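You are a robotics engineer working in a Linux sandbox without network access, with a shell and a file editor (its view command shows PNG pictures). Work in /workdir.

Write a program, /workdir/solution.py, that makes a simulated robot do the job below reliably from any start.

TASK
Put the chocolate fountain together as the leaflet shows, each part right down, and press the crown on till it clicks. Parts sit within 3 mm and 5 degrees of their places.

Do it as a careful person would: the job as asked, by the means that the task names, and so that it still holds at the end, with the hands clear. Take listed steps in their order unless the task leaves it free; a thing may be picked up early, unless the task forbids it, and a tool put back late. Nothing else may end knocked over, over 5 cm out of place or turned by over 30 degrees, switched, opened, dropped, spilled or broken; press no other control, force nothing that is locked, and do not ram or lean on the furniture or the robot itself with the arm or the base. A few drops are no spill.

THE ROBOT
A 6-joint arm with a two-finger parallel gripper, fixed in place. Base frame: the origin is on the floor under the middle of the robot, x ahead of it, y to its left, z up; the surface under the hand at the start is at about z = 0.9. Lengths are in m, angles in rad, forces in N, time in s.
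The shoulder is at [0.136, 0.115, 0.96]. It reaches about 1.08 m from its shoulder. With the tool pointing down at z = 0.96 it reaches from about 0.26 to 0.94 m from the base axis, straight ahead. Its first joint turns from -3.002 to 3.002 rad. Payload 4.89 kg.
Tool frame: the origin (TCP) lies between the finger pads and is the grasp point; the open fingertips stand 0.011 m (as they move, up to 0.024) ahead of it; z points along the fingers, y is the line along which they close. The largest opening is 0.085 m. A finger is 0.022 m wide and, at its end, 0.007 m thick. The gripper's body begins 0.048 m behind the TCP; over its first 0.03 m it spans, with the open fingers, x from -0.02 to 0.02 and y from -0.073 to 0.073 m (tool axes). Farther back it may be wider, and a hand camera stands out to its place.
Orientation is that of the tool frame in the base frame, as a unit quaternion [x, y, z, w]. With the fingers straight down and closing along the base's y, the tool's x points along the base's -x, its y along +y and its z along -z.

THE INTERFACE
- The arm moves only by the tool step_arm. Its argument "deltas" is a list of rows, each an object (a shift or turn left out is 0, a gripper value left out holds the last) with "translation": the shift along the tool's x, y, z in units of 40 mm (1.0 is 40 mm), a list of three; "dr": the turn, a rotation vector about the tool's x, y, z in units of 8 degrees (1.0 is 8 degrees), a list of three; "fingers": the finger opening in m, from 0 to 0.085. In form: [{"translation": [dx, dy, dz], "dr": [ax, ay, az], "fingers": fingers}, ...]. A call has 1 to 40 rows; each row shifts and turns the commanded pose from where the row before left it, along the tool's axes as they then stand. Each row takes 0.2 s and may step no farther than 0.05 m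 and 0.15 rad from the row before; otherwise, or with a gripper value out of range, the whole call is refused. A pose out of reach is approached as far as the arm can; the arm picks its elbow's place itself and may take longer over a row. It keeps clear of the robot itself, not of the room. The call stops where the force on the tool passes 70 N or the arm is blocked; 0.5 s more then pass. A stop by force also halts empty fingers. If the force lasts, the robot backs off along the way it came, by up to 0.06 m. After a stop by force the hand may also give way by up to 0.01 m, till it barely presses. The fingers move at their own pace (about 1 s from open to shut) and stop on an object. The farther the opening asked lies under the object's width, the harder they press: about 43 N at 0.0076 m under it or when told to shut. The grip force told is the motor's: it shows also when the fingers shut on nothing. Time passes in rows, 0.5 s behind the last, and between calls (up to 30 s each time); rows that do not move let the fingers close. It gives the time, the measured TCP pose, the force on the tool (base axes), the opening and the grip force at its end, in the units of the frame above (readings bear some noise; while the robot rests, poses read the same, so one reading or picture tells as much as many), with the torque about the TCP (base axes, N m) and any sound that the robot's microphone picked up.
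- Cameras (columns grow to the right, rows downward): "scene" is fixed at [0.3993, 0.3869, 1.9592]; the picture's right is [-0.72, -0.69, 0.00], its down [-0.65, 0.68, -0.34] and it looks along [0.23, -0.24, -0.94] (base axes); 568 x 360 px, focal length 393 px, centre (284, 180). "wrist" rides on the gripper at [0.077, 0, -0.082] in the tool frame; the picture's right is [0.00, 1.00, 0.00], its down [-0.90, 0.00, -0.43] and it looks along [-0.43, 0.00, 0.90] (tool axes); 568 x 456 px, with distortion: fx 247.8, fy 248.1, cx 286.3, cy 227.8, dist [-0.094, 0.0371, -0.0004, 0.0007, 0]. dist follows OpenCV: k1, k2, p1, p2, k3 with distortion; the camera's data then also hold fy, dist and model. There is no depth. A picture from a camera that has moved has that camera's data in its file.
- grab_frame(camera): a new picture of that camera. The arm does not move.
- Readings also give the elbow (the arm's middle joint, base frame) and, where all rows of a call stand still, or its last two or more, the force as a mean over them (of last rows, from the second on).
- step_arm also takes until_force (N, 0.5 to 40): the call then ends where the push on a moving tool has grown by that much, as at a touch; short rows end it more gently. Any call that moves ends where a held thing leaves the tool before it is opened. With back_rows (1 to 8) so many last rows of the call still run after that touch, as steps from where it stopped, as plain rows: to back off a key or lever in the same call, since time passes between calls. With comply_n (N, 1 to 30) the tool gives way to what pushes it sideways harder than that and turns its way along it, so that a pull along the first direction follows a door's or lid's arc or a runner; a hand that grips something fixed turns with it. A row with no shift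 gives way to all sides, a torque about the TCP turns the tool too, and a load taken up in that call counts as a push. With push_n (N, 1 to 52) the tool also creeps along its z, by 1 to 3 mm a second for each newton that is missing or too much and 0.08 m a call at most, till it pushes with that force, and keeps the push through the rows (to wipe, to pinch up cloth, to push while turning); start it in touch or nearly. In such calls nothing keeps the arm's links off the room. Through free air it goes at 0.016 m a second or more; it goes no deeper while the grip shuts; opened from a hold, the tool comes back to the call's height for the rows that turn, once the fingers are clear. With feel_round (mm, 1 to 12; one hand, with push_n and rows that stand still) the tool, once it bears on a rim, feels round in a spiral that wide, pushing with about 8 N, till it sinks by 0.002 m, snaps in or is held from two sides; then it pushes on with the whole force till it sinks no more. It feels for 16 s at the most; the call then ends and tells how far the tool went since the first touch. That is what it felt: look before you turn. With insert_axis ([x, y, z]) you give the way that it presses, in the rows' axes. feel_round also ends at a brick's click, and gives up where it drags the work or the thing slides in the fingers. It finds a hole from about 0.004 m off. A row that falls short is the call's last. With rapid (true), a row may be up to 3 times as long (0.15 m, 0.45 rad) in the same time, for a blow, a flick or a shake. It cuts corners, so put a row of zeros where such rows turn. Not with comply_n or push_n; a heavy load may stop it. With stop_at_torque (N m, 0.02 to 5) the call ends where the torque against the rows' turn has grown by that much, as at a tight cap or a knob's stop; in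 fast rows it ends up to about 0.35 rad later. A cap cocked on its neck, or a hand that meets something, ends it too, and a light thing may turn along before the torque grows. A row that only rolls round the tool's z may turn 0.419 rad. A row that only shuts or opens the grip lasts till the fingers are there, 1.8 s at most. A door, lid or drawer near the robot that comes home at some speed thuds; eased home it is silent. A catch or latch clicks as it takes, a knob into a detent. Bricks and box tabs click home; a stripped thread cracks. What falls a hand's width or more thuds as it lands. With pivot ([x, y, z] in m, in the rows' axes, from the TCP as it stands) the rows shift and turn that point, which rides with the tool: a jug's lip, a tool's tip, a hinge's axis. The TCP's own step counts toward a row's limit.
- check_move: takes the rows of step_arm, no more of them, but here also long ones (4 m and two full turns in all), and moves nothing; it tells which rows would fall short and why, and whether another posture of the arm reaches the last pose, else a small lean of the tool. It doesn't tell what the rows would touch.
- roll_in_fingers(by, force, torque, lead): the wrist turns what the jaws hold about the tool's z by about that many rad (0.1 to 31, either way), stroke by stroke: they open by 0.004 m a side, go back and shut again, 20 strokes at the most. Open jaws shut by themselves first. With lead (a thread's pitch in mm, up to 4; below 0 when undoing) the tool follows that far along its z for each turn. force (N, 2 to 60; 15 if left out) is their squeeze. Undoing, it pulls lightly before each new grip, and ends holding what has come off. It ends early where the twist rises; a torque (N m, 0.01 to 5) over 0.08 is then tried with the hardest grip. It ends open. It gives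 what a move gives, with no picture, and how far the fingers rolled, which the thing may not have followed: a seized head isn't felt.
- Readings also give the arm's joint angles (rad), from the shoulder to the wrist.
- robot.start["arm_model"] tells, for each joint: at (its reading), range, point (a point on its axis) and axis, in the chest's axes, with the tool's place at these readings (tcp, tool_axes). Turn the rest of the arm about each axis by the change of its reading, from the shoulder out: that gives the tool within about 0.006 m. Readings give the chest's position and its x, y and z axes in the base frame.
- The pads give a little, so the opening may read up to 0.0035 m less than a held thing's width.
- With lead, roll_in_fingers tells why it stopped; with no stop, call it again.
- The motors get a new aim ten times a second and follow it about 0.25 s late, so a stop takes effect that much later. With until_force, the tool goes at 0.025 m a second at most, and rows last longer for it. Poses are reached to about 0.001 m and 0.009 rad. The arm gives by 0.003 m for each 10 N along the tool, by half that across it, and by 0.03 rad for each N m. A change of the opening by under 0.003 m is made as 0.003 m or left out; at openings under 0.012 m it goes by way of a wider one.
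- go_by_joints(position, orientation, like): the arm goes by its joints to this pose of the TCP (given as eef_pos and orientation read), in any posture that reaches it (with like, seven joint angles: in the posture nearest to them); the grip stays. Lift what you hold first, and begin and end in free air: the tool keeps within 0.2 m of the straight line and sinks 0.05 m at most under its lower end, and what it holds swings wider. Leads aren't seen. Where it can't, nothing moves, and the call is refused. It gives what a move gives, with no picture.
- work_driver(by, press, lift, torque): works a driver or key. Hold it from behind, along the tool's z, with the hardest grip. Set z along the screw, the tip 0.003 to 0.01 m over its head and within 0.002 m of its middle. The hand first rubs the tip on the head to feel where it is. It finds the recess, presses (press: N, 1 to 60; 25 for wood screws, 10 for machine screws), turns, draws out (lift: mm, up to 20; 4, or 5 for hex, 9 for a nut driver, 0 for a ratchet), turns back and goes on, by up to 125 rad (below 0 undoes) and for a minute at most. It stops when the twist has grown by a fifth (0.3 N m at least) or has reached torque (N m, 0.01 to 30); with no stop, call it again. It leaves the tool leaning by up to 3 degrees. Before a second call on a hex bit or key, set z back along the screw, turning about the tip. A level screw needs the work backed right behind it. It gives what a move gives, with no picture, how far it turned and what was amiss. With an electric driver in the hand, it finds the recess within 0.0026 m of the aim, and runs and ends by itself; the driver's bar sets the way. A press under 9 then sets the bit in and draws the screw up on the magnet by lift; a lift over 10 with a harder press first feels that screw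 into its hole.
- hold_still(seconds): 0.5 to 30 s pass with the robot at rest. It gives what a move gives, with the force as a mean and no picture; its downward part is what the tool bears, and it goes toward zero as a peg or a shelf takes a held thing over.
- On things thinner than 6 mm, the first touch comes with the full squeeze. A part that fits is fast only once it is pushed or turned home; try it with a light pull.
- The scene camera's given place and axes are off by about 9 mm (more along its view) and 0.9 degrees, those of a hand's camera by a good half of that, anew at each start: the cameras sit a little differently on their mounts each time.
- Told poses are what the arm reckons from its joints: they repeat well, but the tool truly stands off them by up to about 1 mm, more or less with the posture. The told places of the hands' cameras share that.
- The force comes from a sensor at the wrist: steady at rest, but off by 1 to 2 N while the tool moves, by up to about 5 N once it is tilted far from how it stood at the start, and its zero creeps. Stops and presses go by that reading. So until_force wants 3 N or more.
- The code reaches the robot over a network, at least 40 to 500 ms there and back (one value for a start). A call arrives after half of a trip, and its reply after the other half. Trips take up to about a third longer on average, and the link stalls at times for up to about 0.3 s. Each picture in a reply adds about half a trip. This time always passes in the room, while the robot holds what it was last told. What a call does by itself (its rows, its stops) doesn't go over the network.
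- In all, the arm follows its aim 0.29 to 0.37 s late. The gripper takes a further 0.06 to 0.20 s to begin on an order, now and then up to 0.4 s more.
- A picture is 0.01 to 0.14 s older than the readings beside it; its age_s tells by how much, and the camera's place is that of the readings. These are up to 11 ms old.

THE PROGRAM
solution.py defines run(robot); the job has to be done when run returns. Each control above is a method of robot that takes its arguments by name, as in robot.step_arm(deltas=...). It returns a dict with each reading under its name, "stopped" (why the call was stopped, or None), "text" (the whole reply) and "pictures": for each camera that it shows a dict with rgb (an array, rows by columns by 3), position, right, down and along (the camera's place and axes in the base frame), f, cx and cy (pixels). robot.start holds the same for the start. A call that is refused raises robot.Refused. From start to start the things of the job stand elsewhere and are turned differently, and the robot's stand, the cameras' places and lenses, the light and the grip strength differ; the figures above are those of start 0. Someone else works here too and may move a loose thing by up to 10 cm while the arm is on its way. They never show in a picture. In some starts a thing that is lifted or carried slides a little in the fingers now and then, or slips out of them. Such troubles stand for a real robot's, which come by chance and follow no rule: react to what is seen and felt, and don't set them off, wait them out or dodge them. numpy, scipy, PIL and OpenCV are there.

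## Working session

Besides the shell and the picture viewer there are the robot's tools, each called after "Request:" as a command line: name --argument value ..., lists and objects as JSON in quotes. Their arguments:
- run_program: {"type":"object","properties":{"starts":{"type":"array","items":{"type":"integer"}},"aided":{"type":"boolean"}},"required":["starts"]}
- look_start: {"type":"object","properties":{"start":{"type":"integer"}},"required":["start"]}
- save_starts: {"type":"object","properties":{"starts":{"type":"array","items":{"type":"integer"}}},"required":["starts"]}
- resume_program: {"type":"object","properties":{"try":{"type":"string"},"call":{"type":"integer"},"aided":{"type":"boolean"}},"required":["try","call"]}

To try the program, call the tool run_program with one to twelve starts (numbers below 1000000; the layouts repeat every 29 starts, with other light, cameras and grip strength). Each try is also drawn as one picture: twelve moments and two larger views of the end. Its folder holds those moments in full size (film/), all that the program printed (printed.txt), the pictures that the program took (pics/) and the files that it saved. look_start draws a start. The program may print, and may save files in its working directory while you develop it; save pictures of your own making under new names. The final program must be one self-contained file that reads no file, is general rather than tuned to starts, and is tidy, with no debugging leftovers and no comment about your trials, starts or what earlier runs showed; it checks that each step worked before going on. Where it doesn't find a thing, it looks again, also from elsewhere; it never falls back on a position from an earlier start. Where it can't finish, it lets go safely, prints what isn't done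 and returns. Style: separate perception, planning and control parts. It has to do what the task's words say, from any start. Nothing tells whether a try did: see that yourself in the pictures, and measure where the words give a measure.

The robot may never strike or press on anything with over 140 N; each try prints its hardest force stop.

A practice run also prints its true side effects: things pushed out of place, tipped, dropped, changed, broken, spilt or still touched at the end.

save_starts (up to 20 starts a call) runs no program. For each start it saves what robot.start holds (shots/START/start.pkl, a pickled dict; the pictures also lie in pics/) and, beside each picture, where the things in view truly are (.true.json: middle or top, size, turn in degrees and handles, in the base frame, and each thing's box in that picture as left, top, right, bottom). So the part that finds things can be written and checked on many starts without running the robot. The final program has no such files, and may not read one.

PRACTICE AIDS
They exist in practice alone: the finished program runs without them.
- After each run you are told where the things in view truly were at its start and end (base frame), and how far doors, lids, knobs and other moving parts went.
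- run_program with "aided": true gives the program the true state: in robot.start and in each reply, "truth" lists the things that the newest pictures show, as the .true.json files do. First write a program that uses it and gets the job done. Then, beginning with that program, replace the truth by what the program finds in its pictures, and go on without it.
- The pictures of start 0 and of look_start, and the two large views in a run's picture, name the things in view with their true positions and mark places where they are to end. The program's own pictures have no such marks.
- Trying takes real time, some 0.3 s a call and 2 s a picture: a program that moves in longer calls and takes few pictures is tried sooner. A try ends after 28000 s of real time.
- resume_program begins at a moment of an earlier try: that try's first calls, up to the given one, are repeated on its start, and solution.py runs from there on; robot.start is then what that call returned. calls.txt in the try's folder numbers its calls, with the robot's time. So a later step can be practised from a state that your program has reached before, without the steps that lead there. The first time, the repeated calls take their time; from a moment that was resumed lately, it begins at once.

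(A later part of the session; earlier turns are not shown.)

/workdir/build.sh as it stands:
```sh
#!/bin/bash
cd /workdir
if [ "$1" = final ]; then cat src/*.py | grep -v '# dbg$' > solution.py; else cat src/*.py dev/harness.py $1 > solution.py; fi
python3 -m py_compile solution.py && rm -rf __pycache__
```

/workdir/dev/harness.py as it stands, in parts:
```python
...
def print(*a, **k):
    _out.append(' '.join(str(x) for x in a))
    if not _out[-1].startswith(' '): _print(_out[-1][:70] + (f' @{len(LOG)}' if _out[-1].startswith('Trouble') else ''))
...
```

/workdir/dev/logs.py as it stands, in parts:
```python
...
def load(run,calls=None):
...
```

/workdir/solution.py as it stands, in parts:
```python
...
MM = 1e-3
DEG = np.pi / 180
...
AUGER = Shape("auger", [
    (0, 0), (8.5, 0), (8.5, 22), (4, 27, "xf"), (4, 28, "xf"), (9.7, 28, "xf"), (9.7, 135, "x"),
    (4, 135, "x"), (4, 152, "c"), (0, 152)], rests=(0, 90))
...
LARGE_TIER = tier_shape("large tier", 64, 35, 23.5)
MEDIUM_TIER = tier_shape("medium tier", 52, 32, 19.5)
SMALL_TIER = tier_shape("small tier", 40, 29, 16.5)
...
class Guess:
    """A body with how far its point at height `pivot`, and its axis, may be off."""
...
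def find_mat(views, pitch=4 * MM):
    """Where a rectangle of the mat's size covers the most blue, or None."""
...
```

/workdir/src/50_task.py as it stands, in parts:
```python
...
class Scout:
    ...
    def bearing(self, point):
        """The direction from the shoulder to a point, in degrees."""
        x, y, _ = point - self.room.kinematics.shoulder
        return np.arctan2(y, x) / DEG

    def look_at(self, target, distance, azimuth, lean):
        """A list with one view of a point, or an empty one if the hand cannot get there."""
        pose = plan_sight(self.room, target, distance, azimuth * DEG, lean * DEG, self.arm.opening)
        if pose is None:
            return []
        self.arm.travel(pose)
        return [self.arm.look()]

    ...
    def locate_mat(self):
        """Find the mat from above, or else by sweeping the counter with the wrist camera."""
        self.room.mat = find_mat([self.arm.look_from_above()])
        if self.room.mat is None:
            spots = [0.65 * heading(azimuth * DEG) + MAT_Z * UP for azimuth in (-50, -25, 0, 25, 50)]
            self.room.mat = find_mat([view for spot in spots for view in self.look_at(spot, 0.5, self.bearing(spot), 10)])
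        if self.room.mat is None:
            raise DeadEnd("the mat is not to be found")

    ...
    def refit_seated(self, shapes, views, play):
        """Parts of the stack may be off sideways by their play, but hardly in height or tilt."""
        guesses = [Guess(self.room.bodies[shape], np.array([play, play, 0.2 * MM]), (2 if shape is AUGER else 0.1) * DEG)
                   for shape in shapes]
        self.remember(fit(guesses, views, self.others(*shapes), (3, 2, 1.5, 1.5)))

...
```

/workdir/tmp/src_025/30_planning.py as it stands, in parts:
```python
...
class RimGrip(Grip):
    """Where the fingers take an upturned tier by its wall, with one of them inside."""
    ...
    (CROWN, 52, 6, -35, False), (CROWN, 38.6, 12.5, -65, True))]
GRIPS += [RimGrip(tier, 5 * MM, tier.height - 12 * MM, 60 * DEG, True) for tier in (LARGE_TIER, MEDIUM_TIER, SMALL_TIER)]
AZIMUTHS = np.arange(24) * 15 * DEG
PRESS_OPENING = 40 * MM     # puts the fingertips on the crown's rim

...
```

```bash
cd /workdir && sed -n 291,600p src/50_task.py; cat dev/harness.py
```

```text
        arm = self.arm
        lag = across(arm.held.in_room(arm.aim).foot - arm.held.in_room(arm.tool).foot, goal.axis)
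        lag *= min(1.0, 1.5 * MM / max(norm(lag), 1e-9))
        why = arm.line(nearest_tool_pose(arm.aim, arm.held, goal).shifted(height * goal.axis + lag), **options)
        print('  lower', round(height * 1e3), 'lag', lag[:2] * 1e3, 'err', (arm.held.in_room(arm.tool).foot - goal.at(height)) * 1e3, arm.force)  # dbg
        return why

    def height_over(self, goal):
        return (self.arm.held.in_room(self.arm.tool).foot - goal.foot) @ goal.axis

    def release(self, beside=()):
        """Let go of a part that has been set down, and rise clear of it and of those beside it."""
        arm, room, grip = self.arm, self.room, self.grip
        body = room.bodies[grip.shape] = arm.held.in_room(arm.tool)
        arm.fingers(grip.open_width)
        arm.held = None
        taller = max(room.bodies[shape].top[2] for shape in (grip.shape, *beside)) - body.top[2]
        hover = hover_over(grip, body)
        arm.move(arm.aim.shifted(hover + taller * unit(hover)))
        arm.fingers(0.085)

    def put_down(self):
        """Set the held part on a free place of the mat, as upright as can be."""
        arm = self.arm
        self.check_hold(arm.look())
        pose = plan_parking(self.room, self.grip, arm.held, arm.aim, arm.joints)
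        print('  park', pose.p, 'tilt', round(arm.held.in_room(pose).tilt / DEG), 'z', pose.R[:, 2])  # dbg
        arm.travel(pose.shifted(55 * MM * UP))
        self.check_hold(arm.look())
        retreat = self.grip.retreat(arm.held.in_room(pose).axis)
        if retreat.any():
            self.tip_over(pose, retreat)
        else:
            arm.line(pose.shifted(-10 * MM * UP), until_force=4)
            self.release()

    def tip_over(self, pose, retreat):
        """Stand the held tier on its edge, and draw the fingers out from under it."""
        arm = self.arm
        arm.line(pose, until_force=4)
        arm.fingers(self.grip.open_width)
        arm.held, self.room.unsure = None, True
        debug(arm.look(), [])  # dbg
        arm.move(arm.aim.shifted(retreat))
        debug(arm.look(), [])  # dbg
        arm.move(arm.aim.shifted(60 * MM * UP))
        arm.fingers(0.085)

    # -------------------------------------------------------------------- the steps

    def level_base(self):
        """Set the base further onto the mat if it rocks on the mat's edge."""
        arm, room = self.arm, self.room
        base = room.bodies[BASE]
        goal = plan_footing(room) if base.tilt > 2 * DEG else None
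        if goal is None:
            return
        self.take(BASE, goal, 10 * MM)
        print('  level', base.middle, room.mat.inset(base.middle), goal.middle, room.mat.inset(goal.middle))  # dbg
        try:
            arm.move(arm.aim.shifted(16 * MM * UP), stride=0.004)
            self.lower(goal, 10 * MM, stride=0.008)
        finally:
            arm.line(arm.aim.shifted(-20 * MM * UP), until_force=6)
            self.release()
        self.scout.refit_base()

    def make_room(self):
        """Put aside the parts that the stack would hem in, and what is in their way."""
        stack = self.scout.stack
        for _ in SHAPES:
            shape = plan_clearing(self.room, stack, self.arm.joints)
            if shape is None:
                break
            print('aside:', shape.name)  # dbg
            if shape in stack:
                stack.remove(shape)
            self.take(shape)
            self.lift()
            self.put_down()

    def sight_stack(self, step, view):
        """Measure the stack in the view that shows the held part; gives whether it could be done."""
        seen = self.scout.follow_stack([view], PLAUSIBLE if step.shape is BASIN else SURE)
        if seen:
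            self.scout.refit_seated([step.onto], [view], 0.3 * MM)
        return seen

    def take_aim(self, step):
        """Hold the part well over its seat and in line with it; gives whether the stack was seen."""
        arm, room, scout = self.arm, self.room, self.scout
        for _ in range(4):
            goal = seat_of(room, step)
            rise = sighting_height(room, step, goal, scout.stack)
            cost, pose = plan_placing(room, self.grip, arm.held, goal, rise, arm.joints)
            print('  place cost', round(cost, 2), 'z', pose.R[:, 2])  # dbg
            if not np.isfinite(cost):
                break
            arm.travel(pose.shifted(rise * goal.axis))
            view = arm.look()
            self.check_hold(view, refine=step.shape is not AUGER)
            seen = self.sight_stack(step, view)
            goal, part = seat_of(room, step), arm.held.in_room(arm.tool)
            if norm(part.foot - goal.at(rise)) < 5 * MM and angle_between(part.axis, goal.axis) < 3 * DEG:
                return seen
        raise Trouble(f"the {step.shape.name} cannot be set on as it is held")

    def is_down(self, step, goal):
        """Whether the held part has come to bear on its seat; it may have slid on the way."""
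        near = 6 * MM if step.shape is CROWN else 3 * MM
        if abs(self.height_over(goal)) > near:
            self.check_hold(self.arm.look())
        print('  height', round(self.height_over(goal) * 1e3, 1), 'tilt', round(angle_between(self.arm.held.in_room(self.arm.tool).axis, goal.axis) / DEG, 1))  # dbg
        return abs(self.height_over(goal)) < near

    def thread(self, step, ahead, aside):
        """Lower the held part onto its seat, aiming off by a nudge; gives whether it got there."""
        arm, room = self.arm, self.room
        seen = self.take_aim(step)
        goal = seat_of(room, step)
        self.lower(goal, self.height_over(goal) - 2 * MM)
        met = self.lower(goal, step.sleeve + 6 * MM, until_force=4)
        view = arm.look()
        slid = self.check_hold(view)
        if not (step.shape is not BASIN and self.sight_stack(step, view) or seen):
            raise Trouble("the base is not where it was")
        if met or slid:
            return False
        side = arm.tool.R[:, 1]
        goal = seat_of(room, step).shifted(ahead * np.cross(side, goal.axis) + aside * side)
        self.lower(goal, step.sleeve + 4 * MM, until_force=4)
        self.lower(goal, step.sleeve + 2 * MM, until_force=4)
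        self.lower(goal, -8 * MM, until_force=6)
        if self.is_down(step, goal):
            return True
        arm.line(arm.aim.shifted(-max(self.height_over(goal) + 8 * MM, 0) * goal.axis), until_force=6)
        return self.is_down(step, goal)

    def fit_part(self, step):
        """Fetch a part, set it on its seat and see that it sits there."""
        arm, room, scout = self.arm, self.room, self.scout
        goal = seat_of(room, step)
        for _ in range(4):
            direct = self.take(step.shape, goal, sighting_height(room, step, goal, scout.stack))
            self.lift()
            if direct:
                break
            self.put_down()
        else:
            raise Trouble(f"the {step.shape.name} cannot be stood upright")
        self.check_hold(arm.look())
        for nudge in NUDGES:
            if self.thread(step, *nudge):
                break
            print('again:', step.shape.name)  # dbg
            self.lift()
        else:
            raise Trouble(f"the {step.shape.name} does not go down")
        self.release(scout.stack)
        if not scout.check_seated(step, scout.measure_stack()):
            raise Trouble(f"the {step.shape.name} does not sit on its seat")

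    def press_crown(self):
        """Press on the crown's rim with the fingertips, ever harder, till it clicks."""
        arm, crown = self.arm, self.room.bodies[CROWN]
        if not arm.clicks:
            pose = plan_press(self.room, crown, arm.joints)
            arm.fingers(PRESS_OPENING)
            arm.travel(pose.shifted(25 * MM * crown.axis))
            unloaded = arm.rest()
            arm.line(pose.shifted(-8 * MM * crown.axis), until_force=4)
            print('  touch', (arm.tool.p - pose.p) * 1e3, arm.force, pose.R[:, 2])  # dbg
            while (not arm.clicks and (arm.force - unloaded) @ crown.axis < 55
                   and (pose.p - arm.tool.p) @ crown.axis < 10 * MM):
                arm.move(arm.aim.shifted(-8 * pose.R @ GIVE @ pose.R.T @ crown.axis))
                print('  press', (arm.tool.p - pose.p) * 1e3, arm.force - unloaded, arm.opening)  # dbg
            arm.back_off(pose.p + 30 * MM * crown.axis - arm.aim.p)
            arm.fingers(0.085)
        self.scout.stack.remove(CROWN)
        if not self.scout.check_seated(LEAFLET[-1], self.scout.measure_stack()):
            arm.clicks = 0
            raise Trouble("the crown does not sit on its seat")
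        if not arm.clicks:
            raise Trouble("the crown has not clicked")
        self.clicked = True

    # -------------------------------------------------------------------- the whole

    @property
    def step(self):
        return LEAFLET[min(len(self.scout.stack), len(LEAFLET)) - 1]

    def free_hand(self):
        """Put down what the hand still holds, or else open it and rise."""
        arm = self.arm
        arm.rest(1.0)
        if self.holding:
            self.lift()
            self.put_down()
        else:
            if arm.held is not None:
                arm.held, self.room.unsure = None, True
            elif self.grip and arm.opening < self.grip.open_width - 5 * MM:
                arm.fingers(self.grip.open_width)
            arm.line(arm.aim.shifted(60 * MM * UP), stride=0.01)
            arm.fingers(0.085)

    def recover(self):
        """Free the hand and see how things stand."""
        scout, bodies = self.scout, self.room.bodies
        self.free_hand()
        if BASE not in bodies:
            scout.locate_base()
        step, views = self.step, scout.measure_stack()
        if step.shape not in bodies:
            scout.check_seated(step, views, SURE)
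        scout.search()
        if step.shape not in bodies:
            scout.check_seated(step, scout.measure_stack())

    def assemble(self):
        self.scout.survey()
        troubles, shaken = 0, False
        while not self.clicked:
            try:
                if shaken:
                    self.recover()
                shaken = False
                print(' ' + self.step.shape.name)  # dbg
                if CROWN in self.scout.stack:
                    self.press_crown()
                    continue
                if self.scout.stack == [BASE]:
                    self.level_base()
                self.make_room()
                self.arm.clicks = 0
                self.fit_part(self.step)
            except Trouble as trouble:
                print(f"Trouble: {trouble}.")
                troubles, shaken = troubles + trouble.weight, True
                if troubles > MOST_TROUBLES:
                    raise

    def let_go(self):
        """Free the hand; what cannot be put aside is set down right where it is."""
        try:
            self.free_hand()
        finally:
            if self.arm.held is not None:
                self.arm.line(self.arm.aim.shifted((COUNTER_Z - self.arm.aim.p[2]) * UP), until_force=4)
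                self.release()

    def withdraw(self):
        self.arm.travel(self.home)

    def report(self):
        left = [f"set on the {step.shape.name}" for step in LEAFLET if step.shape not in self.scout.stack]
        if self.clicked:
            print("The fountain is put together and its crown has clicked.")
        else:
            print("Not done: " + ", ".join([*left, "press the crown on"]) + ".")


def run(robot):
    job = Job(robot)

    def attempt(stage):
        try:
            stage()
        except (Trouble, robot.Refused) as trouble:
            print(f"Giving up: {trouble}.")

    attempt(job.assemble)
    if not job.clicked:
        attempt(job.let_go)
    attempt(job.withdraw)
    job.report()


# ---- development harness
import pickle as _pk, time as _time, resource as _res
_real_run = run
LOG = []
_N = [0]
def debug(view, bodies):
    im = np.uint8(np.clip(view.image, 0, 255))[:, :, ::-1].copy()
    im = cv2.resize(im, None, fx=2, fy=2, interpolation=cv2.INTER_CUBIC)
    for b in bodies:
        e = outline(view, b, bodies, 4)
        if not len(e.uv): continue
        off, w = find_edges(view, e, 2)
        for p, o, k in zip(e.uv, off, w):
            cv2.circle(im, tuple(np.int32(((p + .5) * 2 - .5) * 16).tolist()), 16, (0, 255, 0) if k > 0 and abs(o) < .7 else (0, 0, 255), -1, cv2.LINE_AA, 4)
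    cv2.imwrite(f'dbg_{_N[0]:02d}.jpg', im[::-1, ::-1], [cv2.IMWRITE_JPEG_QUALITY, 80])
    _out[-1] += f' #{_N[0]} @{len(LOG)}'
    _N[0] += 1
_NAMES={'base':'fountain base','basin':'fountain basin','crown':'fountain crown'}
def truth_error(body):
    for n, kw, o in LOG[::-1]:
        if n == 'grab_frame':
            for t in o.get('truth') or []:
                if t['name'] == _NAMES.get(body.shape.name, body.shape.name):
                    return f"TRUTH {(body.middle - t['centre']) * 1e3} {body.tilt / DEG:.1f}/{t['tilt']}"
            return ''
class _Spy:
    def __init__(s, r):
        s._r = r; s.start = r.start; s.Refused = r.Refused; s.n = 0
    def __getattr__(s, name):
        f = getattr(s._r, name)
        def g(**kw):
            o = f(**kw); s.n += 1
            d = dict(o)
            d['pictures'] = {c: {k: v for k, v in p.items() if k != 'rgb'} for c, p in o.get('pictures', {}).items()}
            LOG.append((name, kw, d))
            if o.get('stopped') and 'as much as was asked' not in o['stopped']: print(f'{" " * ("left the tool" in o["stopped"])}[call {s.n} stopped: {o["stopped"][:70]}]')
            for l in o.get('text', '').splitlines():
                if l.startswith('heard'): print(f'{" " * ("snap" in l)}[call {s.n} {l}]')
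            return o
        return g
_print = print
_out = []
def print(*a, **k):
    _out.append(' '.join(str(x) for x in a))
    if not _out[-1].startswith(' '): _print(_out[-1][:70] + (f' @{len(LOG)}' if _out[-1].startswith('Trouble') else ''))
def run(robot):
    np.set_printoptions(precision=2, suppress=True, linewidth=200)
    t = _time.process_time()
    try:
        _real_run(_Spy(robot))
    finally:
        _out.append(f'cpu {round(_time.process_time() - t)} rss {_res.getrusage(_res.RUSAGE_SELF).ru_maxrss // 1024}')
        open('dbg.txt', 'w').write('\n'.join(_out) + '\n')
        _pk.dump(({k: v for k, v in robot.start.items() if k != 'pictures'}, LOG), open('log.pkl', 'wb'))
```

```bash
cd /workdir && ls runs | tail -20; ls runs/025_start66; cat dev/logs.py; cat runs/025_start66/dbg.txt | tail -70
```

```text
022_start13
022_start22
022_start3
022_start7
023_start13
023_start22
023_start4
023_start7
024_start14
024_start22
024_start26
024_start3
025_start58
025_start59
025_start61
025_start63
025_start64
025_start66
025_start68
025_start69
calls.txt
dbg.txt
dbg_00.jpg
dbg_01.jpg
dbg_02.jpg
dbg_03.jpg
dbg_04.jpg
dbg_05.jpg
dbg_06.jpg
dbg_07.jpg
dbg_08.jpg
dbg_09.jpg
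dbg_10.jpg
dbg_11.jpg
dbg_12.jpg
dbg_13.jpg
dbg_14.jpg
dbg_15.jpg
dbg_16.jpg
dbg_17.jpg
dbg_18.jpg
dbg_19.jpg
dbg_20.jpg
dbg_21.jpg
dbg_22.jpg
dbg_23.jpg
dbg_24.jpg
dbg_25.jpg
dbg_26.jpg
dbg_27.jpg
dbg_28.jpg
dbg_29.jpg
dbg_30.jpg
dbg_31.jpg
dbg_32.jpg
film
film.png
log.pkl
pics
printed.txt
solution.py
from common import *
from scipy.spatial.transform import Rotation
NAMES={'fountain base':S.BASE,'fountain basin':S.BASIN,'auger':S.AUGER,'lower tower':S.LOWER_TOWER,'upper tower':S.UPPER_TOWER,'large tier':S.LARGE_TIER,'medium tier':S.MEDIUM_TIER,'small tier':S.SMALL_TIER,'fountain crown':S.CROWN}
def load(run,calls=None):
    start,log=pickle.load(open(f'/workdir/runs/{run}/log.pkl','rb'))
    mount=S.Mount();views=[];scene=[];last=start
    files=iter([f for f in sorted(glob.glob(f'/workdir/runs/{run}/pics/*.png')) if not os.path.basename(f).startswith('000')])
    for i,(n,kw,o) in enumerate(log):
        if n=='grab_frame':
            pic=o['pictures'][kw['camera']]
            if 'rgb' not in pic: pic['rgb']=cv2.imread(next(files))[:,:,::-1]
            if calls is not None and i+1 not in calls: continue
            if kw['camera']=='wrist':
                v=S.View(o['pictures']['wrist'],mount,S.Pose(np.array(last['eef_pos']),Rotation.from_quat(last['orientation']).as_matrix()),last['opening']);v.call=i+1;v.truth=o.get('truth');views.append(v)
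            else: scene.append(S.View(o['pictures']['scene'],S.Mount()))
        elif 'eef_pos' in o: last=o
    return start,log,views,scene
  stack 0.59 [-0.04  0.01] TRUTH [0.83 0.08 0.38] 0.2/0
  lower 125 lag [-0.24 -0.38] err [ 0.43 -0.05 -0.11] [-0.2  0.2 -3.5]
  lower 46 lag [-0.67 -0.32] err [-0.57 -0.33  0.12] [ 0.3  0.2 -3.3]
  held [ 0.14 -0.01 -0.09] 0.2 0.82 0.83  open 43.6 TRUTH [-0.1   0.01 -0.03] 0.2/0 #22 @170
  stack 0.66 [ 0.01 -0.05] TRUTH [0.85 0.03 0.38] 0.2/0
  lower 44 lag [-0.1  0. ] err [0.13 0.52 0.19] [-0.2 -0.5 -3.5]
  lower 42 lag [-0.23 -0.52] err [-0.58 -0.38  0.09] [-0.2 -0.2 -3.2]
  lower -8 lag [ 0.35 -0.13] err [-0.05  0.05  9.7 ] [ 0.   0.2 -2.2]
  height 1.7 tilt 0.1
  stack 0.8 [0.06 0.06] TRUTH [0.9  0.09 0.38] 0.2/0
  seating 0.69 [0.02 0.2  0.85] 0.3 TRUTH [-0.4   0.55 -0.37] 0.5/0 #23 @181
 small tier
     seen small tier 0.72
     seen crown 0.42
  flipped 0.71 0.32
  refit small tier 0.71 [-0.11  0.07  0.05] 0.0 TRUTH [-0.29  0.18  0.45] 0.0/0
  grip lean -45 z [-0.18  0.68 -0.71] True
  flipped 0.79 0.3
  refit small tier 0.79 [ 0.06  0.05 -0.15] 0.0 TRUTH [-0.22  0.23  0.3 ] 0.0/0
  at grip [-0.16  0.11 -0.03] [-1.1  0.2 -3. ]
  closed 37.3 [-1.18  0.11 -2.68]
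  held [-0.56  0.22  0.68] 0.7 0.7 0.71  open 37.3 TRUTH [-0.66 -0.24 -0.59] 0.0/0 #24 @192
  place cost 0.13 z [ 0.19  0.68 -0.71]
  held [-0.46 -0.42  0.51] 0.4 0.75 0.79  open 37.3 TRUTH [-0.44  0.58 -0.58] 0.4/0 #25 @194
  stack 0.56 [-0.21  0.  ] TRUTH [0.69 0.1  0.38] 0.2/0
  lower 80 lag [-0.54  0.01] err [-0.02  0.25  0.15] [ 0.5 -0.6 -2.7]
  lower 42 lag [-0.52 -0.24] err [-0.32 -0.28  0.23] [ 0.8 -0.4 -2.2]
  held [-0.13  0.34  0.04] 0.3 0.76 0.79  open 37.3 TRUTH [ 0.08  0.25 -0.53] 0.3/1 #26 @197
  stack 0.76 [ 0.09 -0.27] TRUTH [ 0.78 -0.18  0.38] 0.2/0
  lower 40 lag [-0.2   0.04] err [ 0.17 -0.7  -0.2 ] [ 0.5 -0.6 -2.4]
  lower 38 lag [-0.37  0.74] err [ 0.26  0.7  -0.2 ] [ 0.5 -0.3 -2.3]
  lower -8 lag [-0.63  0.04] err [-0.82 -0.41  8.43] [ 0.9  0.1 -1.7]
  height 0.4 tilt 0.2
  stack 0.79 [-0.07  0.28] TRUTH [0.71 0.1  0.38] 0.2/0
  seating 0.71 [-0.5  -0.27  1.13] 0.2 TRUTH [0.14 0.25 0.29] 0.1/0 #27 @207
 crown
     seen crown 0.83
  flipped 0.83 0.34
  refit crown 0.83 [-0.24 -0.47  0.79] 19.7 TRUTH [-0.65  0.12 -0.24] 19.7/20
  grip lean -35 z [-0.27  0.2  -0.94] True
  flipped 0.88 0.41
  refit crown 0.88 [ 0.05  0.   -0.04] 19.8 TRUTH [-0.6   0.13 -0.28] 19.8/20
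  at grip [ 0.41  0.16 -0.35] [-1.3  0.6 -1. ]
  closed 50.8 [-1.37  0.72 -0.75]
  held [ 0.3  -0.11 -0.41] 0.4 0.89 0.88  open 50.8 TRUTH [-0.09 -0.42 -0.  ] 19.8/20 #28 @220
  place cost 0.17 z [ 0.    0.58 -0.82]
  held [ 0.33 -0.1   0.02] 0.6 0.77 0.79  open 50.8 TRUTH [-0.28  0.51 -0.08] 0.5/0 #29 @222
  stack 0.69 [ 0.05 -0.07] TRUTH [0.76 0.03 0.38] 0.2/0
  lower 49 lag [-0.53  0.24] err [ 0.12  0.25 -1.02] [-0.2  0.4 -2.7]
  lower 16 lag [-0.65 -0.01] err [-0.01  0.28 -0.39] [-0.3 -0.2 -2.8]
  held [-0.26 -0.12 -0.05] 0.9 0.7 0.72  open 50.8 TRUTH [-0.37  0.67  0.39] 0.0/0 #30 @225
  stack 0.78 [ 0.01 -0.02] TRUTH [0.77 0.01 0.38] 0.2/0
  lower 14 lag [-0.64 -0.29] err [-0.23  0.31 -0.59] [-0.1  0.  -1.9]
  lower 12 lag [-0.41 -0.6 ] err [-0.53 -0.9  -0.89] [ 0.1  0.4 -1.8]
  lower -8 lag [0.13 0.3 ] err [ 0.32 -0.11  9.31] [-0.2 -0.1 -1.7]
  height 1.3 tilt 0.2
  stack 0.77 [ 0.12 -0.08] TRUTH [ 0.89 -0.07  0.38] 0.2/0
  seating 0.78 [ 0.21 -0.04  1.09] 0.2 TRUTH [ 0.02  0.27 -0.12] 0.0/0 #31 @235
 crown
  touch [-0.61 -0.35  0.35] [0.  0.1 1.2] [ 0.08  0.02 -1.  ]
  press [-0.71 -0.35  0.25] [ 0.47 -0.22  4.27] 0.0403
  press [-1.11 -0.55  0.15] [ 1.17 -0.32  9.67] 0.0409
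  press [-1.31 -0.25 -0.15] [ 0.87 -0.62 13.17] 0.0413
 [call 243 heard: snap]
  press [-0.81 -0.65 -1.45] [ 0.87 -0.82 15.57] 0.0419
 [call 244 stopped: stopped in row 4: the held thing left the tool; the commanded pose is ]
  stack 0.75 [-0.12 -0.  ] TRUTH [ 0.77 -0.07  0.38] 0.2/0
  seating 0.75 [0.32 0.17 0.14] 0.4 TRUTH [-0.5   0.32 -0.12] 0.3/0 #32 @250
The fountain is put together and its crown has clicked.
cpu 87 rss 209
```

```bash
cd /workdir && cat > dev/offs.py <<'E'
import pickle,glob,sys,numpy as np
np.set_printoptions(precision=1,suppress=True,linewidth=220)
N=['fountain base','fountain basin','auger','lower tower','large tier','upper tower','medium tier','small tier','fountain crown']
for run in sorted(sum([glob.glob(f'/workdir/runs/{p}') for p in sys.argv[1:]],[])):
    try: start,log=pickle.load(open(run+'/log.pkl','rb'))
    except Exception as e: continue
    last={}
    for n,kw,o in log:
        if n=='grab_frame':
            for t in o.get('truth') or []: last[t['name']]=t
    if N[0] not in last: continue
    b=np.array(last[N[0]]['centre'])
    print(run.split('/')[-1],b*1e3,' '.join(f"{n.split()[-2 if 'fountain' not in n and ' ' in n else -1][:4]}{(np.array(last[n]['centre'])-b)[:2]*1e3}" for n in N[1:] if n in last))
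print(last[N[-1]])
E
python3 dev/offs.py '025_*' '021_*' '020_*' '019_*'
```

```text
019_start1 [700. 151. 958.] basi[ 34. 325.] auge[  85. -131.] lowe[-115. -151.] larg[  27. -355.] uppe[136. 105.] medi[-151. -337.] smal[-90. 143.] crow[-151.  386.]
019_start20 [765. 258. 958.] basi[ -3. 330.] auge[  20. -188.] lowe[ -94. -243.] larg[-222. -367.] uppe[-181.  -22.] medi[-61. 224.] smal[-186. -170.] crow[-194.  178.]
019_start7 [677. 330. 958.] basi[125. 299.] auge[ 144. -121.] lowe[ 75. 159.] larg[ 146. -305.] uppe[-30. 271.] medi[  28. -241.] smal[-25. 180.] crow[-66. 368.]
020_start1 [699. 154. 958.] basi[ 37. 323.] auge[  86. -134.] lowe[-114. -154.] larg[  20. -330.] uppe[137. 102.] medi[-139. -342.] smal[-42. 205.] crow[-150.  383.]
020_start20 [765. 258. 958.] basi[ -4. 329.] auge[  20. -188.] lowe[ -94. -243.] larg[ -39. -373.] uppe[-178.  -19.] medi[-190. -402.] smal[-186. -170.] crow[-194.  178.]
020_start7 [677. 330. 958.] basi[125. 299.] auge[ 144. -121.] lowe[ 75. 159.] larg[  37. -256.] uppe[-30. 271.] medi[ -74. -213.] smal[-61. 212.] crow[-66. 368.]
021_start17 [761. 218. 958.] basi[0. 0.] auge[0. 0.] lowe[-1.  0.] larg[-1.  1.] uppe[-2.  0.] medi[-2.  0.] smal[-2.  0.] crow[-2.  0.]
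021_start2 [712. 182. 958.] basi[1. 0.] auge[0. 0.] lowe[1. 0.] larg[1. 0.] uppe[1. 1.] medi[1. 1.] smal[1. 1.] crow[1. 1.]
021_start46 [761. 218. 958.] basi[0. 1.] auge[0. 0.] lowe[-1.  0.] larg[-1.  0.] uppe[-1. -1.] medi[-1. -1.] smal[-1. -1.] crow[-565.   58.]
021_start9 [669.  86. 958.] basi[0. 1.] auge[0. 0.] lowe[0. 0.] larg[0. 0.] uppe[1. 0.] medi[1. 0.] smal[1. 0.] crow[1. 0.]
025_start58 [659. 139. 958.] basi[ 0. -1.] auge[ 0. -1.] lowe[-1. -1.] larg[-1.  0.] uppe[-1. -1.] medi[-1. -1.] smal[-2. -1.] crow[-1. -1.]
025_start59 [699. 154. 958.] basi[0. 0.] auge[0. 0.] lowe[1. 0.] larg[1. 0.] uppe[1. 0.] medi[0. 0.] smal[ 1. -1.] crow[1. 0.]
025_start61 [724. 236. 958.] basi[-1.  0.] auge[0. 0.] lowe[-1.  0.] larg[-1. -1.] uppe[-2.  0.] medi[-2.  0.] smal[-2. -1.] crow[-2.  0.]
025_start63 [669. 281. 958.] basi[0. 0.] auge[0. 0.] lowe[0. 0.] larg[0. 0.] uppe[0. 1.] medi[0. 1.] smal[0. 1.] crow[0. 1.]
025_start64 [847. 219. 958.] basi[0. 0.] auge[0. 0.] lowe[0. 0.] larg[0. 0.] uppe[0. 0.] medi[0. 0.] smal[0. 0.] crow[0. 0.]
025_start66 [758. 276. 958.] basi[-1.  0.] auge[0. 1.] lowe[-1.  0.] larg[-1.  0.] uppe[-2.  0.] medi[-2.  0.] smal[-3.  0.] crow[-2.  0.]
025_start68 [730. 160. 958.] basi[0. 0.] auge[0. 0.] lowe[1. 0.] larg[1. 1.] uppe[0. 0.] medi[0. 0.] smal[0. 1.] crow[0. 0.]
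025_start69 [834. 234. 958.] basi[0. 0.] auge[0. 0.] lowe[ 0. -1.] larg[0. 0.] uppe[-1. -1.] medi[-1. -1.] smal[-1. -1.] crow[-1. -1.]
{'name': 'fountain crown', 'centre': [0.833, 0.233, 1.156], 'size': [0.052, 0.052, 0.022], 'yaw': -85.0, 'tilt': 0, 'foot_top_z': [1.145, 1.167]}
```

```bash
cd /workdir && ./build.sh final && wc solution.py && grep -n -i -E "debug|truth|dbg|open\(|pickle|start ?[0-9]|trial|TODO" solution.py; python3 -m pyflakes solution.py 2>&1 | head; awk 'length>120{print FILENAME": "FNR": "length}' solution.py; python3 - <<'E'
import ast,re,collections
src=open('/workdir/solution.py').read()
t=ast.parse(src)
words=collections.Counter(re.findall(r'[A-Za-z_][A-Za-z_0-9]*',src))
for n in ast.walk(t):
    if isinstance(n,(ast.FunctionDef,ast.ClassDef)) and words[n.name]<2: print('unused def',n.name)
    if isinstance(n,ast.FunctionDef):
        stores={x.id for x in ast.walk(n) if isinstance(x,ast.Name) and isinstance(x.ctx,ast.Store)}|{a.arg for a in n.args.args}
        loads={x.id for x in ast.walk(n) if isinstance(x,ast.Name) and isinstance(x.ctx,ast.Load)}
        u=stores-loads-{'_','self'}
        if u: print(n.name,'unused',u)
for n in t.body:
    if isinstance(n,ast.Assign):
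        for x in ast.walk(n.targets[0]):
            if isinstance(x,ast.Name) and words[x.id]<2: print('unused const',x.id)
E
```

```text
 1933 11385 90194 solution.py
python3.13: No module named pyflakes
solution.py: 1038: 121
solution.py: 1444: 122
solution.py: 1552: 121
holds unused {'body'}
```

```bash
cd /workdir && python3 - <<'E'
import re
def sub(path,a,b):
    s=open(path).read(); assert s.count(a)==1,(path,a,s.count(a)); open(path,'w').write(s.replace(a,b))
sub('src/30_planning.py','''GRIPS += [RimGrip(tier, 5 * MM, tier.height - 12 * MM, 60 * DEG, True) for tier in (LARGE_TIER, MEDIUM_TIER, SMALL_TIER)]
''','''GRIPS += [RimGrip(tier, 5 * MM, tier.height - 12 * MM, 60 * DEG, True)
          for tier in (LARGE_TIER, MEDIUM_TIER, SMALL_TIER)]
''')
sub('src/50_task.py','''            self.room.mat = find_mat([view for spot in spots for view in self.look_at(spot, 0.5, self.bearing(spot), 10)])
''','''            views = [view for spot in spots for view in self.look_at(spot, 0.5, self.bearing(spot), 10)]
            self.room.mat = find_mat(views)
''')
sub('src/50_task.py','''        guesses = [Guess(self.room.bodies[shape], np.array([play, play, 0.2 * MM]), (2 if shape is AUGER else 0.1) * DEG)
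                   for shape in shapes]
''','''        leeway = np.array([play, play, 0.2 * MM])
        guesses = [Guess(self.room.bodies[shape], leeway, (2 if shape is AUGER else 0.1) * DEG) for shape in shapes]
''')
E
./build.sh final && awk 'length>120{print FILENAME": "FNR": "length}' solution.py; tail -25 solution.py; cp -r src tmp/src_026
```

```text
    def withdraw(self):
        self.arm.travel(self.home)

    def report(self):
        left = [f"set on the {step.shape.name}" for step in LEAFLET if step.shape not in self.scout.stack]
        if self.clicked:
            print("The fountain is put together and its crown has clicked.")
        else:
            print("Not done: " + ", ".join([*left, "press the crown on"]) + ".")


def run(robot):
    job = Job(robot)

    def attempt(stage):
        try:
            stage()
        except (Trouble, robot.Refused) as trouble:
            print(f"Giving up: {trouble}.")

    attempt(job.assemble)
    if not job.clicked:
        attempt(job.let_go)
    attempt(job.withdraw)
    job.report()
```

Request:
run_program --starts '[101,107,114,122,127,133]' --aided false

```text
start 101: the program ran to its end; ended at 583 s after 297 calls; force stops 0; side effects: none; picture: runs/026_start101/film.png
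truly, at the start (base frame, m): fountain base middle [0.719, 0.058, 0.958], turned -107.0 degrees; fountain basin middle [0.86, 0.39, 0.925], turned -90.0 degrees; auger middle [0.885, -0.03, 0.984], turned -90.0 degrees; lower tower middle [0.893, 0.108, 0.953], turned -171.0 degrees; upper tower middle [0.663, 0.376, 0.957], turned -80.0 degrees; large tier middle [0.874, -0.195, 0.925], turned 78.0 degrees; medium tier middle [0.676, -0.146, 0.924], turned 157.0 degrees; small tier middle [0.675, 0.293, 0.922], turned -176.0 degrees; fountain crown middle [0.705, 0.45, 0.919], turned 90.0 degrees
truly, at the end (base frame, m): fountain base middle [0.719, 0.058, 0.958], turned -107.0 degrees; fountain basin middle [0.718, 0.059, 0.995], turned -105.0 degrees; upper tower middle [0.718, 0.059, 1.106], turned -111.0 degrees; large tier middle [0.719, 0.059, 1.031], turned 94.0 degrees; medium tier middle [0.717, 0.059, 1.076], turned 172.0 degrees; small tier middle [0.717, 0.059, 1.117], turned 169.0 degrees; fountain crown middle [0.718, 0.059, 1.156], turned 60.0 degrees
truly, parts that move: salad spinner lid turns from 0 (shut) to 100 (open) degrees: -0 at the start, -0 to -0 on the way, -0 at the end; spinner basket turns from 0 (shut) to 360 (open) degrees: 0 at the start, 0 to 0 on the way, 0 at the end; salad spinner crank turns from 0 (shut) to 360 (open) degrees: 0 at the start, 0 to 0 on the way, 0 at the end
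Trouble: the large tier has been moved.
Trouble: stopped in row 6: the held thing left the tool; the commanded pose is now the measured one.
The fountain is put together and its crown has clicked.

start 107: the program ran to its end; ended at 472 s after 248 calls; force stops 0; side effects: none; picture: runs/026_start107/film.png
truly, at the start (base frame, m): fountain base middle [0.765, 0.258, 0.958], turned -58.0 degrees; fountain basin middle [0.761, 0.587, 0.925], turned 16.0 degrees; auger middle [0.785, 0.07, 0.984], turned -90.0 degrees; lower tower middle [0.671, 0.015, 0.953], turned -65.0 degrees; upper tower middle [0.587, 0.239, 0.957], turned -4.0 degrees; large tier middle [0.785, -0.065, 0.925], turned -90.0 degrees; medium tier middle [0.603, -0.111, 0.924], turned -41.0 degrees; small tier middle [0.591, 0.34, 0.922], turned 19.0 degrees; fountain crown middle [0.571, 0.436, 0.919], turned -11.0 degrees; blue draining board middle [0.715, 0.22, 0.912], turned -90.0 degrees
truly, at the end (base frame, m): fountain base middle [0.765, 0.258, 0.958], turned -58.0 degrees; fountain basin middle [0.765, 0.258, 0.995], turned 1.0 degrees; upper tower middle [0.763, 0.258, 1.106], turned -35.0 degrees; large tier middle [0.764, 0.258, 1.031], turned -75.0 degrees; medium tier middle [0.763, 0.257, 1.076], turned -102.0 degrees; small tier middle [0.763, 0.257, 1.117], turned -12.0 degrees; fountain crown middle [0.763, 0.258, 1.156], turned 47.0 degrees; blue draining board middle [0.715, 0.22, 0.912], turned -90.0 degrees
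truly, parts that move: salad spinner lid turns from 0 (shut) to 100 (open) degrees: -0 at the start, -0 to -0 on the way, -0 at the end; spinner basket turns from 0 (shut) to 360 (open) degrees: 0 at the start, 0 to 0 on the way, 0 at the end; salad spinner crank turns from 0 (shut) to 360 (open) degrees: 0 at the start, 0 to 0 on the way, 0 at the end
The fountain is put together and its crown has clicked.

start 114: the program ran to its end; ended at 495 s after 251 calls; force stops 0; side effects: none; picture: runs/026_start114/film.png
truly, at the start (base frame, m): fountain base middle [0.849, 0.216, 0.958], turned 150.0 degrees; fountain basin middle [0.866, 0.501, 0.925], turned 170.0 degrees; auger middle [0.885, 0.02, 0.984], turned -90.0 degrees; lower tower middle [0.724, -0.047, 0.953], turned -73.0 degrees; upper tower middle [0.705, 0.41, 0.957], turned -90.0 degrees; large tier middle [0.878, -0.177, 0.925], turned -78.0 degrees; medium tier middle [0.693, -0.197, 0.923], turned -136.0 degrees; small tier middle [0.676, 0.319, 0.922], turned 55.0 degrees; fountain crown middle [0.654, 0.555, 0.916], turned -104.0 degrees
truly, at the end (base frame, m): fountain base middle [0.849, 0.216, 0.958], turned 150.0 degrees; fountain basin middle [0.849, 0.216, 0.995], turned 154.0 degrees; lower tower middle [0.848, 0.216, 1.026], turned -74.0 degrees; upper tower middle [0.848, 0.215, 1.106], turned -136.0 degrees; large tier middle [0.847, 0.216, 1.031], turned -48.0 degrees; medium tier middle [0.848, 0.215, 1.076], turned -106.0 degrees; small tier middle [0.848, 0.215, 1.117], turned 25.0 degrees; fountain crown middle [0.848, 0.215, 1.156], turned -179.0 degrees
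truly, parts that move: salad spinner lid turns from 0 (shut) to 100 (open) degrees: -0 at the start, -0 to -0 on the way, -0 at the end; spinner basket turns from 0 (shut) to 360 (open) degrees: 0 at the start, 0 to 0 on the way, 0 at the end; salad spinner crank turns from 0 (shut) to 360 (open) degrees: 0 at the start, 0 to 0 on the way, 0 at the end
The fountain is put together and its crown has clicked.

start 122: the program ran to its end; ended at 848 s after 417 calls; force stops 0; side effects: none; picture: runs/026_start122/film.png
truly, at the start (base frame, m): fountain base middle [0.847, 0.219, 0.958], turned -15.0 degrees; fountain basin middle [0.851, 0.476, 0.925], turned 14.0 degrees; auger middle [0.885, 0.02, 0.984], turned -90.0 degrees; lower tower middle [0.794, 0.001, 0.953], turned 12.0 degrees; upper tower middle [0.672, 0.42, 0.957], turned -144.0 degrees; large tier middle [0.885, -0.115, 0.925], turned -90.0 degrees; medium tier middle [0.735, -0.138, 0.924], turned 171.0 degrees; small tier middle [0.674, 0.308, 0.922], turned -115.0 degrees; fountain crown middle [0.68, 0.532, 0.919], turned 165.0 degrees; pasta dough piece middle [0.77, -0.41, 0.908], turned 100.0 degrees
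truly, at the end (base frame, m): fountain base middle [0.847, 0.219, 0.958], turned -15.0 degrees; fountain basin middle [0.847, 0.218, 0.995], turned -1.0 degrees; lower tower middle [0.846, 0.218, 1.026], turned 11.0 degrees; upper tower middle [0.847, 0.218, 1.106], turned 171.0 degrees; large tier middle [0.846, 0.217, 1.031], turned -74.0 degrees; medium tier middle [0.847, 0.218, 1.076], turned -180.0 degrees; small tier middle [0.847, 0.218, 1.117], turned -144.0 degrees; fountain crown middle [0.847, 0.218, 1.156], turned 30.0 degrees; pasta dough piece middle [0.77, -0.41, 0.908], turned 100.0 degrees
truly, parts that move: salad spinner lid turns from 0 (shut) to 100 (open) degrees: -0 at the start, -0 to -0 on the way, -0 at the end; spinner basket turns from 0 (shut) to 360 (open) degrees: 0 at the start, 0 to 0 on the way, 0 at the end; salad spinner crank turns from 0 (shut) to 360 (open) degrees: 0 at the start, 0 to 0 on the way, 0 at the end
Trouble: stopped in row 4: the held thing left the tool; the commanded pose is now the measured one.
Trouble: stopped in row 7: the held thing left the tool; the commanded pose is now the measured one.
Trouble: stopped in row 5: the held thing left the tool; the commanded pose is now the measured one.
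Trouble: the crown has been moved.
Trouble: stopped in row 17: the held thing left the tool; the commanded pose is now the measured one.
The fountain is put together and its crown has clicked.

start 127: the program ran to its end; ended at 718 s after 308 calls; force stops 0; side effects: none; picture: runs/026_start127/film.png
truly, at the start (base frame, m): fountain base middle [0.834, 0.234, 0.958], turned -73.0 degrees; fountain basin middle [0.86, 0.54, 0.925], turned -90.0 degrees; auger middle [0.885, 0.12, 0.984], turned -90.0 degrees; lower tower middle [0.687, 0.127, 0.953], turned -180.0 degrees; upper tower middle [0.705, 0.51, 0.957], turned -90.0 degrees; large tier middle [0.799, -0.102, 0.925], turned -4.0 degrees; medium tier middle [0.649, 0.004, 0.923], turned 165.0 degrees; small tier middle [0.695, 0.412, 0.922], turned 26.0 degrees; fountain crown middle [0.68, 0.615, 0.919], turned -54.0 degrees
truly, at the end (base frame, m): fountain base middle [0.834, 0.234, 0.958], turned -73.0 degrees; fountain basin middle [0.833, 0.234, 0.995], turned -105.0 degrees; lower tower middle [0.833, 0.233, 1.026], turned 165.0 degrees; upper tower middle [0.833, 0.233, 1.106], turned -120.0 degrees; large tier middle [0.833, 0.234, 1.031], turned 26.0 degrees; medium tier middle [0.833, 0.233, 1.076], turned 132.0 degrees; small tier middle [0.833, 0.233, 1.117], turned -19.0 degrees; fountain crown middle [0.833, 0.233, 1.156], turned -85.0 degrees
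truly, parts that move: salad spinner lid turns from 0 (shut) to 100 (open) degrees: -0 at the start, -0 to -0 on the way, -0 at the end; salad spinner crank turns from 0 (shut) to 360 (open) degrees: 0 at the start, 0 to 0 on the way, 0 at the end; spinner basket turns from 0 (shut) to 360 (open) degrees: 0 at the start, 0 to 0 on the way, 0 at the end
Trouble: stopped in row 3: the held thing left the tool; the commanded pose is now the measured one.
Trouble: stopped in row 9: the held thing left the tool; the commanded pose is now the measured one.
The fountain is put together and its crown has clicked.

start 133: the program ran to its end; ended at 531 s after 262 calls; force stops 0; side effects: none; picture: runs/026_start133/film.png
truly, at the start (base frame, m): fountain base middle [0.761, 0.218, 0.958], turned 92.0 degrees; fountain basin middle [0.855, 0.422, 0.925], turned 9.0 degrees; auger middle [0.88, -0.024, 0.984], turned -90.0 degrees; lower tower middle [0.895, 0.059, 0.953], turned 29.0 degrees; upper tower middle [0.677, 0.364, 0.957], turned -15.0 degrees; large tier middle [0.868, -0.188, 0.925], turned 150.0 degrees; medium tier middle [0.71, -0.212, 0.924], turned 85.0 degrees; small tier middle [0.896, 0.231, 0.922], turned -95.0 degrees; fountain crown middle [0.693, 0.477, 0.919], turned -104.0 degrees
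truly, at the end (base frame, m): fountain base middle [0.76, 0.218, 0.958], turned 92.0 degrees; fountain basin middle [0.761, 0.218, 0.995], turned 13.0 degrees; upper tower middle [0.761, 0.217, 1.106], turned -15.0 degrees; large tier middle [0.761, 0.217, 1.031], turned -180.0 degrees; medium tier middle [0.761, 0.218, 1.076], turned 114.0 degrees; small tier middle [0.761, 0.217, 1.117], turned -109.0 degrees; fountain crown middle [0.761, 0.217, 1.156], turned -119.0 degrees
truly, parts that move: salad spinner lid turns from 0 (shut) to 100 (open) degrees: -0 at the start, -0 to -0 on the way, -0 at the end; spinner basket turns from 0 (shut) to 360 (open) degrees: 0 at the start, 0 to 0 on the way, 0 at the end; salad spinner crank turns from 0 (shut) to 360 (open) degrees: 0 at the start, 0 to 0 on the way, 0 at the end
The fountain is put together and its crown has clicked.
```

```bash
cd /workdir && ls runs | tail -8 && md5sum solution.py runs/026_start101/solution.py && for s in 101 107 114 122 127 133; do echo "== $s"; cat runs/026_start$s/printed.txt; grep -c . runs/026_start$s/calls.txt; done; head -20 runs/026_start122/calls.txt; ls runs/026_start122/film
```

```text
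025_start68
025_start69
026_start101
026_start107
026_start114
026_start122
026_start127
026_start133
5b39d5acec11e57286a118e6f3c41231  solution.py
5b39d5acec11e57286a118e6f3c41231  runs/026_start101/solution.py
== 101
Trouble: the large tier has been moved.
Trouble: stopped in row 6: the held thing left the tool; the commanded pose is now the measured one.
The fountain is put together and its crown has clicked.
297
== 107
The fountain is put together and its crown has clicked.
248
== 114
The fountain is put together and its crown has clicked.
251
== 122
Trouble: stopped in row 4: the held thing left the tool; the commanded pose is now the measured one.
Trouble: stopped in row 7: the held thing left the tool; the commanded pose is now the measured one.
Trouble: stopped in row 5: the held thing left the tool; the commanded pose is now the measured one.
Trouble: the crown has been moved.
Trouble: stopped in row 17: the held thing left the tool; the commanded pose is now the measured one.
The fountain is put together and its crown has clicked.
417
== 127
Trouble: stopped in row 3: the held thing left the tool; the commanded pose is now the measured one.
Trouble: stopped in row 9: the held thing left the tool; the commanded pose is now the measured one.
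The fountain is put together and its crown has clicked.
308
== 133
The fountain is put together and its crown has clicked.
262
1 0.1 s grab_frame
2 2.6 s step_arm
3 2.7 s grab_frame
4 5.3 s step_arm
5 5.3 s grab_frame
6 7.7 s step_arm
7 7.8 s grab_frame
8 11.8 s step_arm
9 11.9 s grab_frame
10 16.1 s step_arm
11 16.1 s grab_frame
12 22.8 s step_arm
13 22.8 s grab_frame
14 26.6 s step_arm
15 26.7 s grab_frame
16 29.7 s step_arm
17 29.8 s grab_frame
18 47.6 s step_arm
19 47.6 s grab_frame
20 49.4 s step_arm
00_0s.png
01_23s.png
02_71s.png
03_100s.png
04_147s.png
05_187s.png
06_264s.png
07_332s.png
08_464s.png
09_582s.png
10_770s.png
11_848s.png
```

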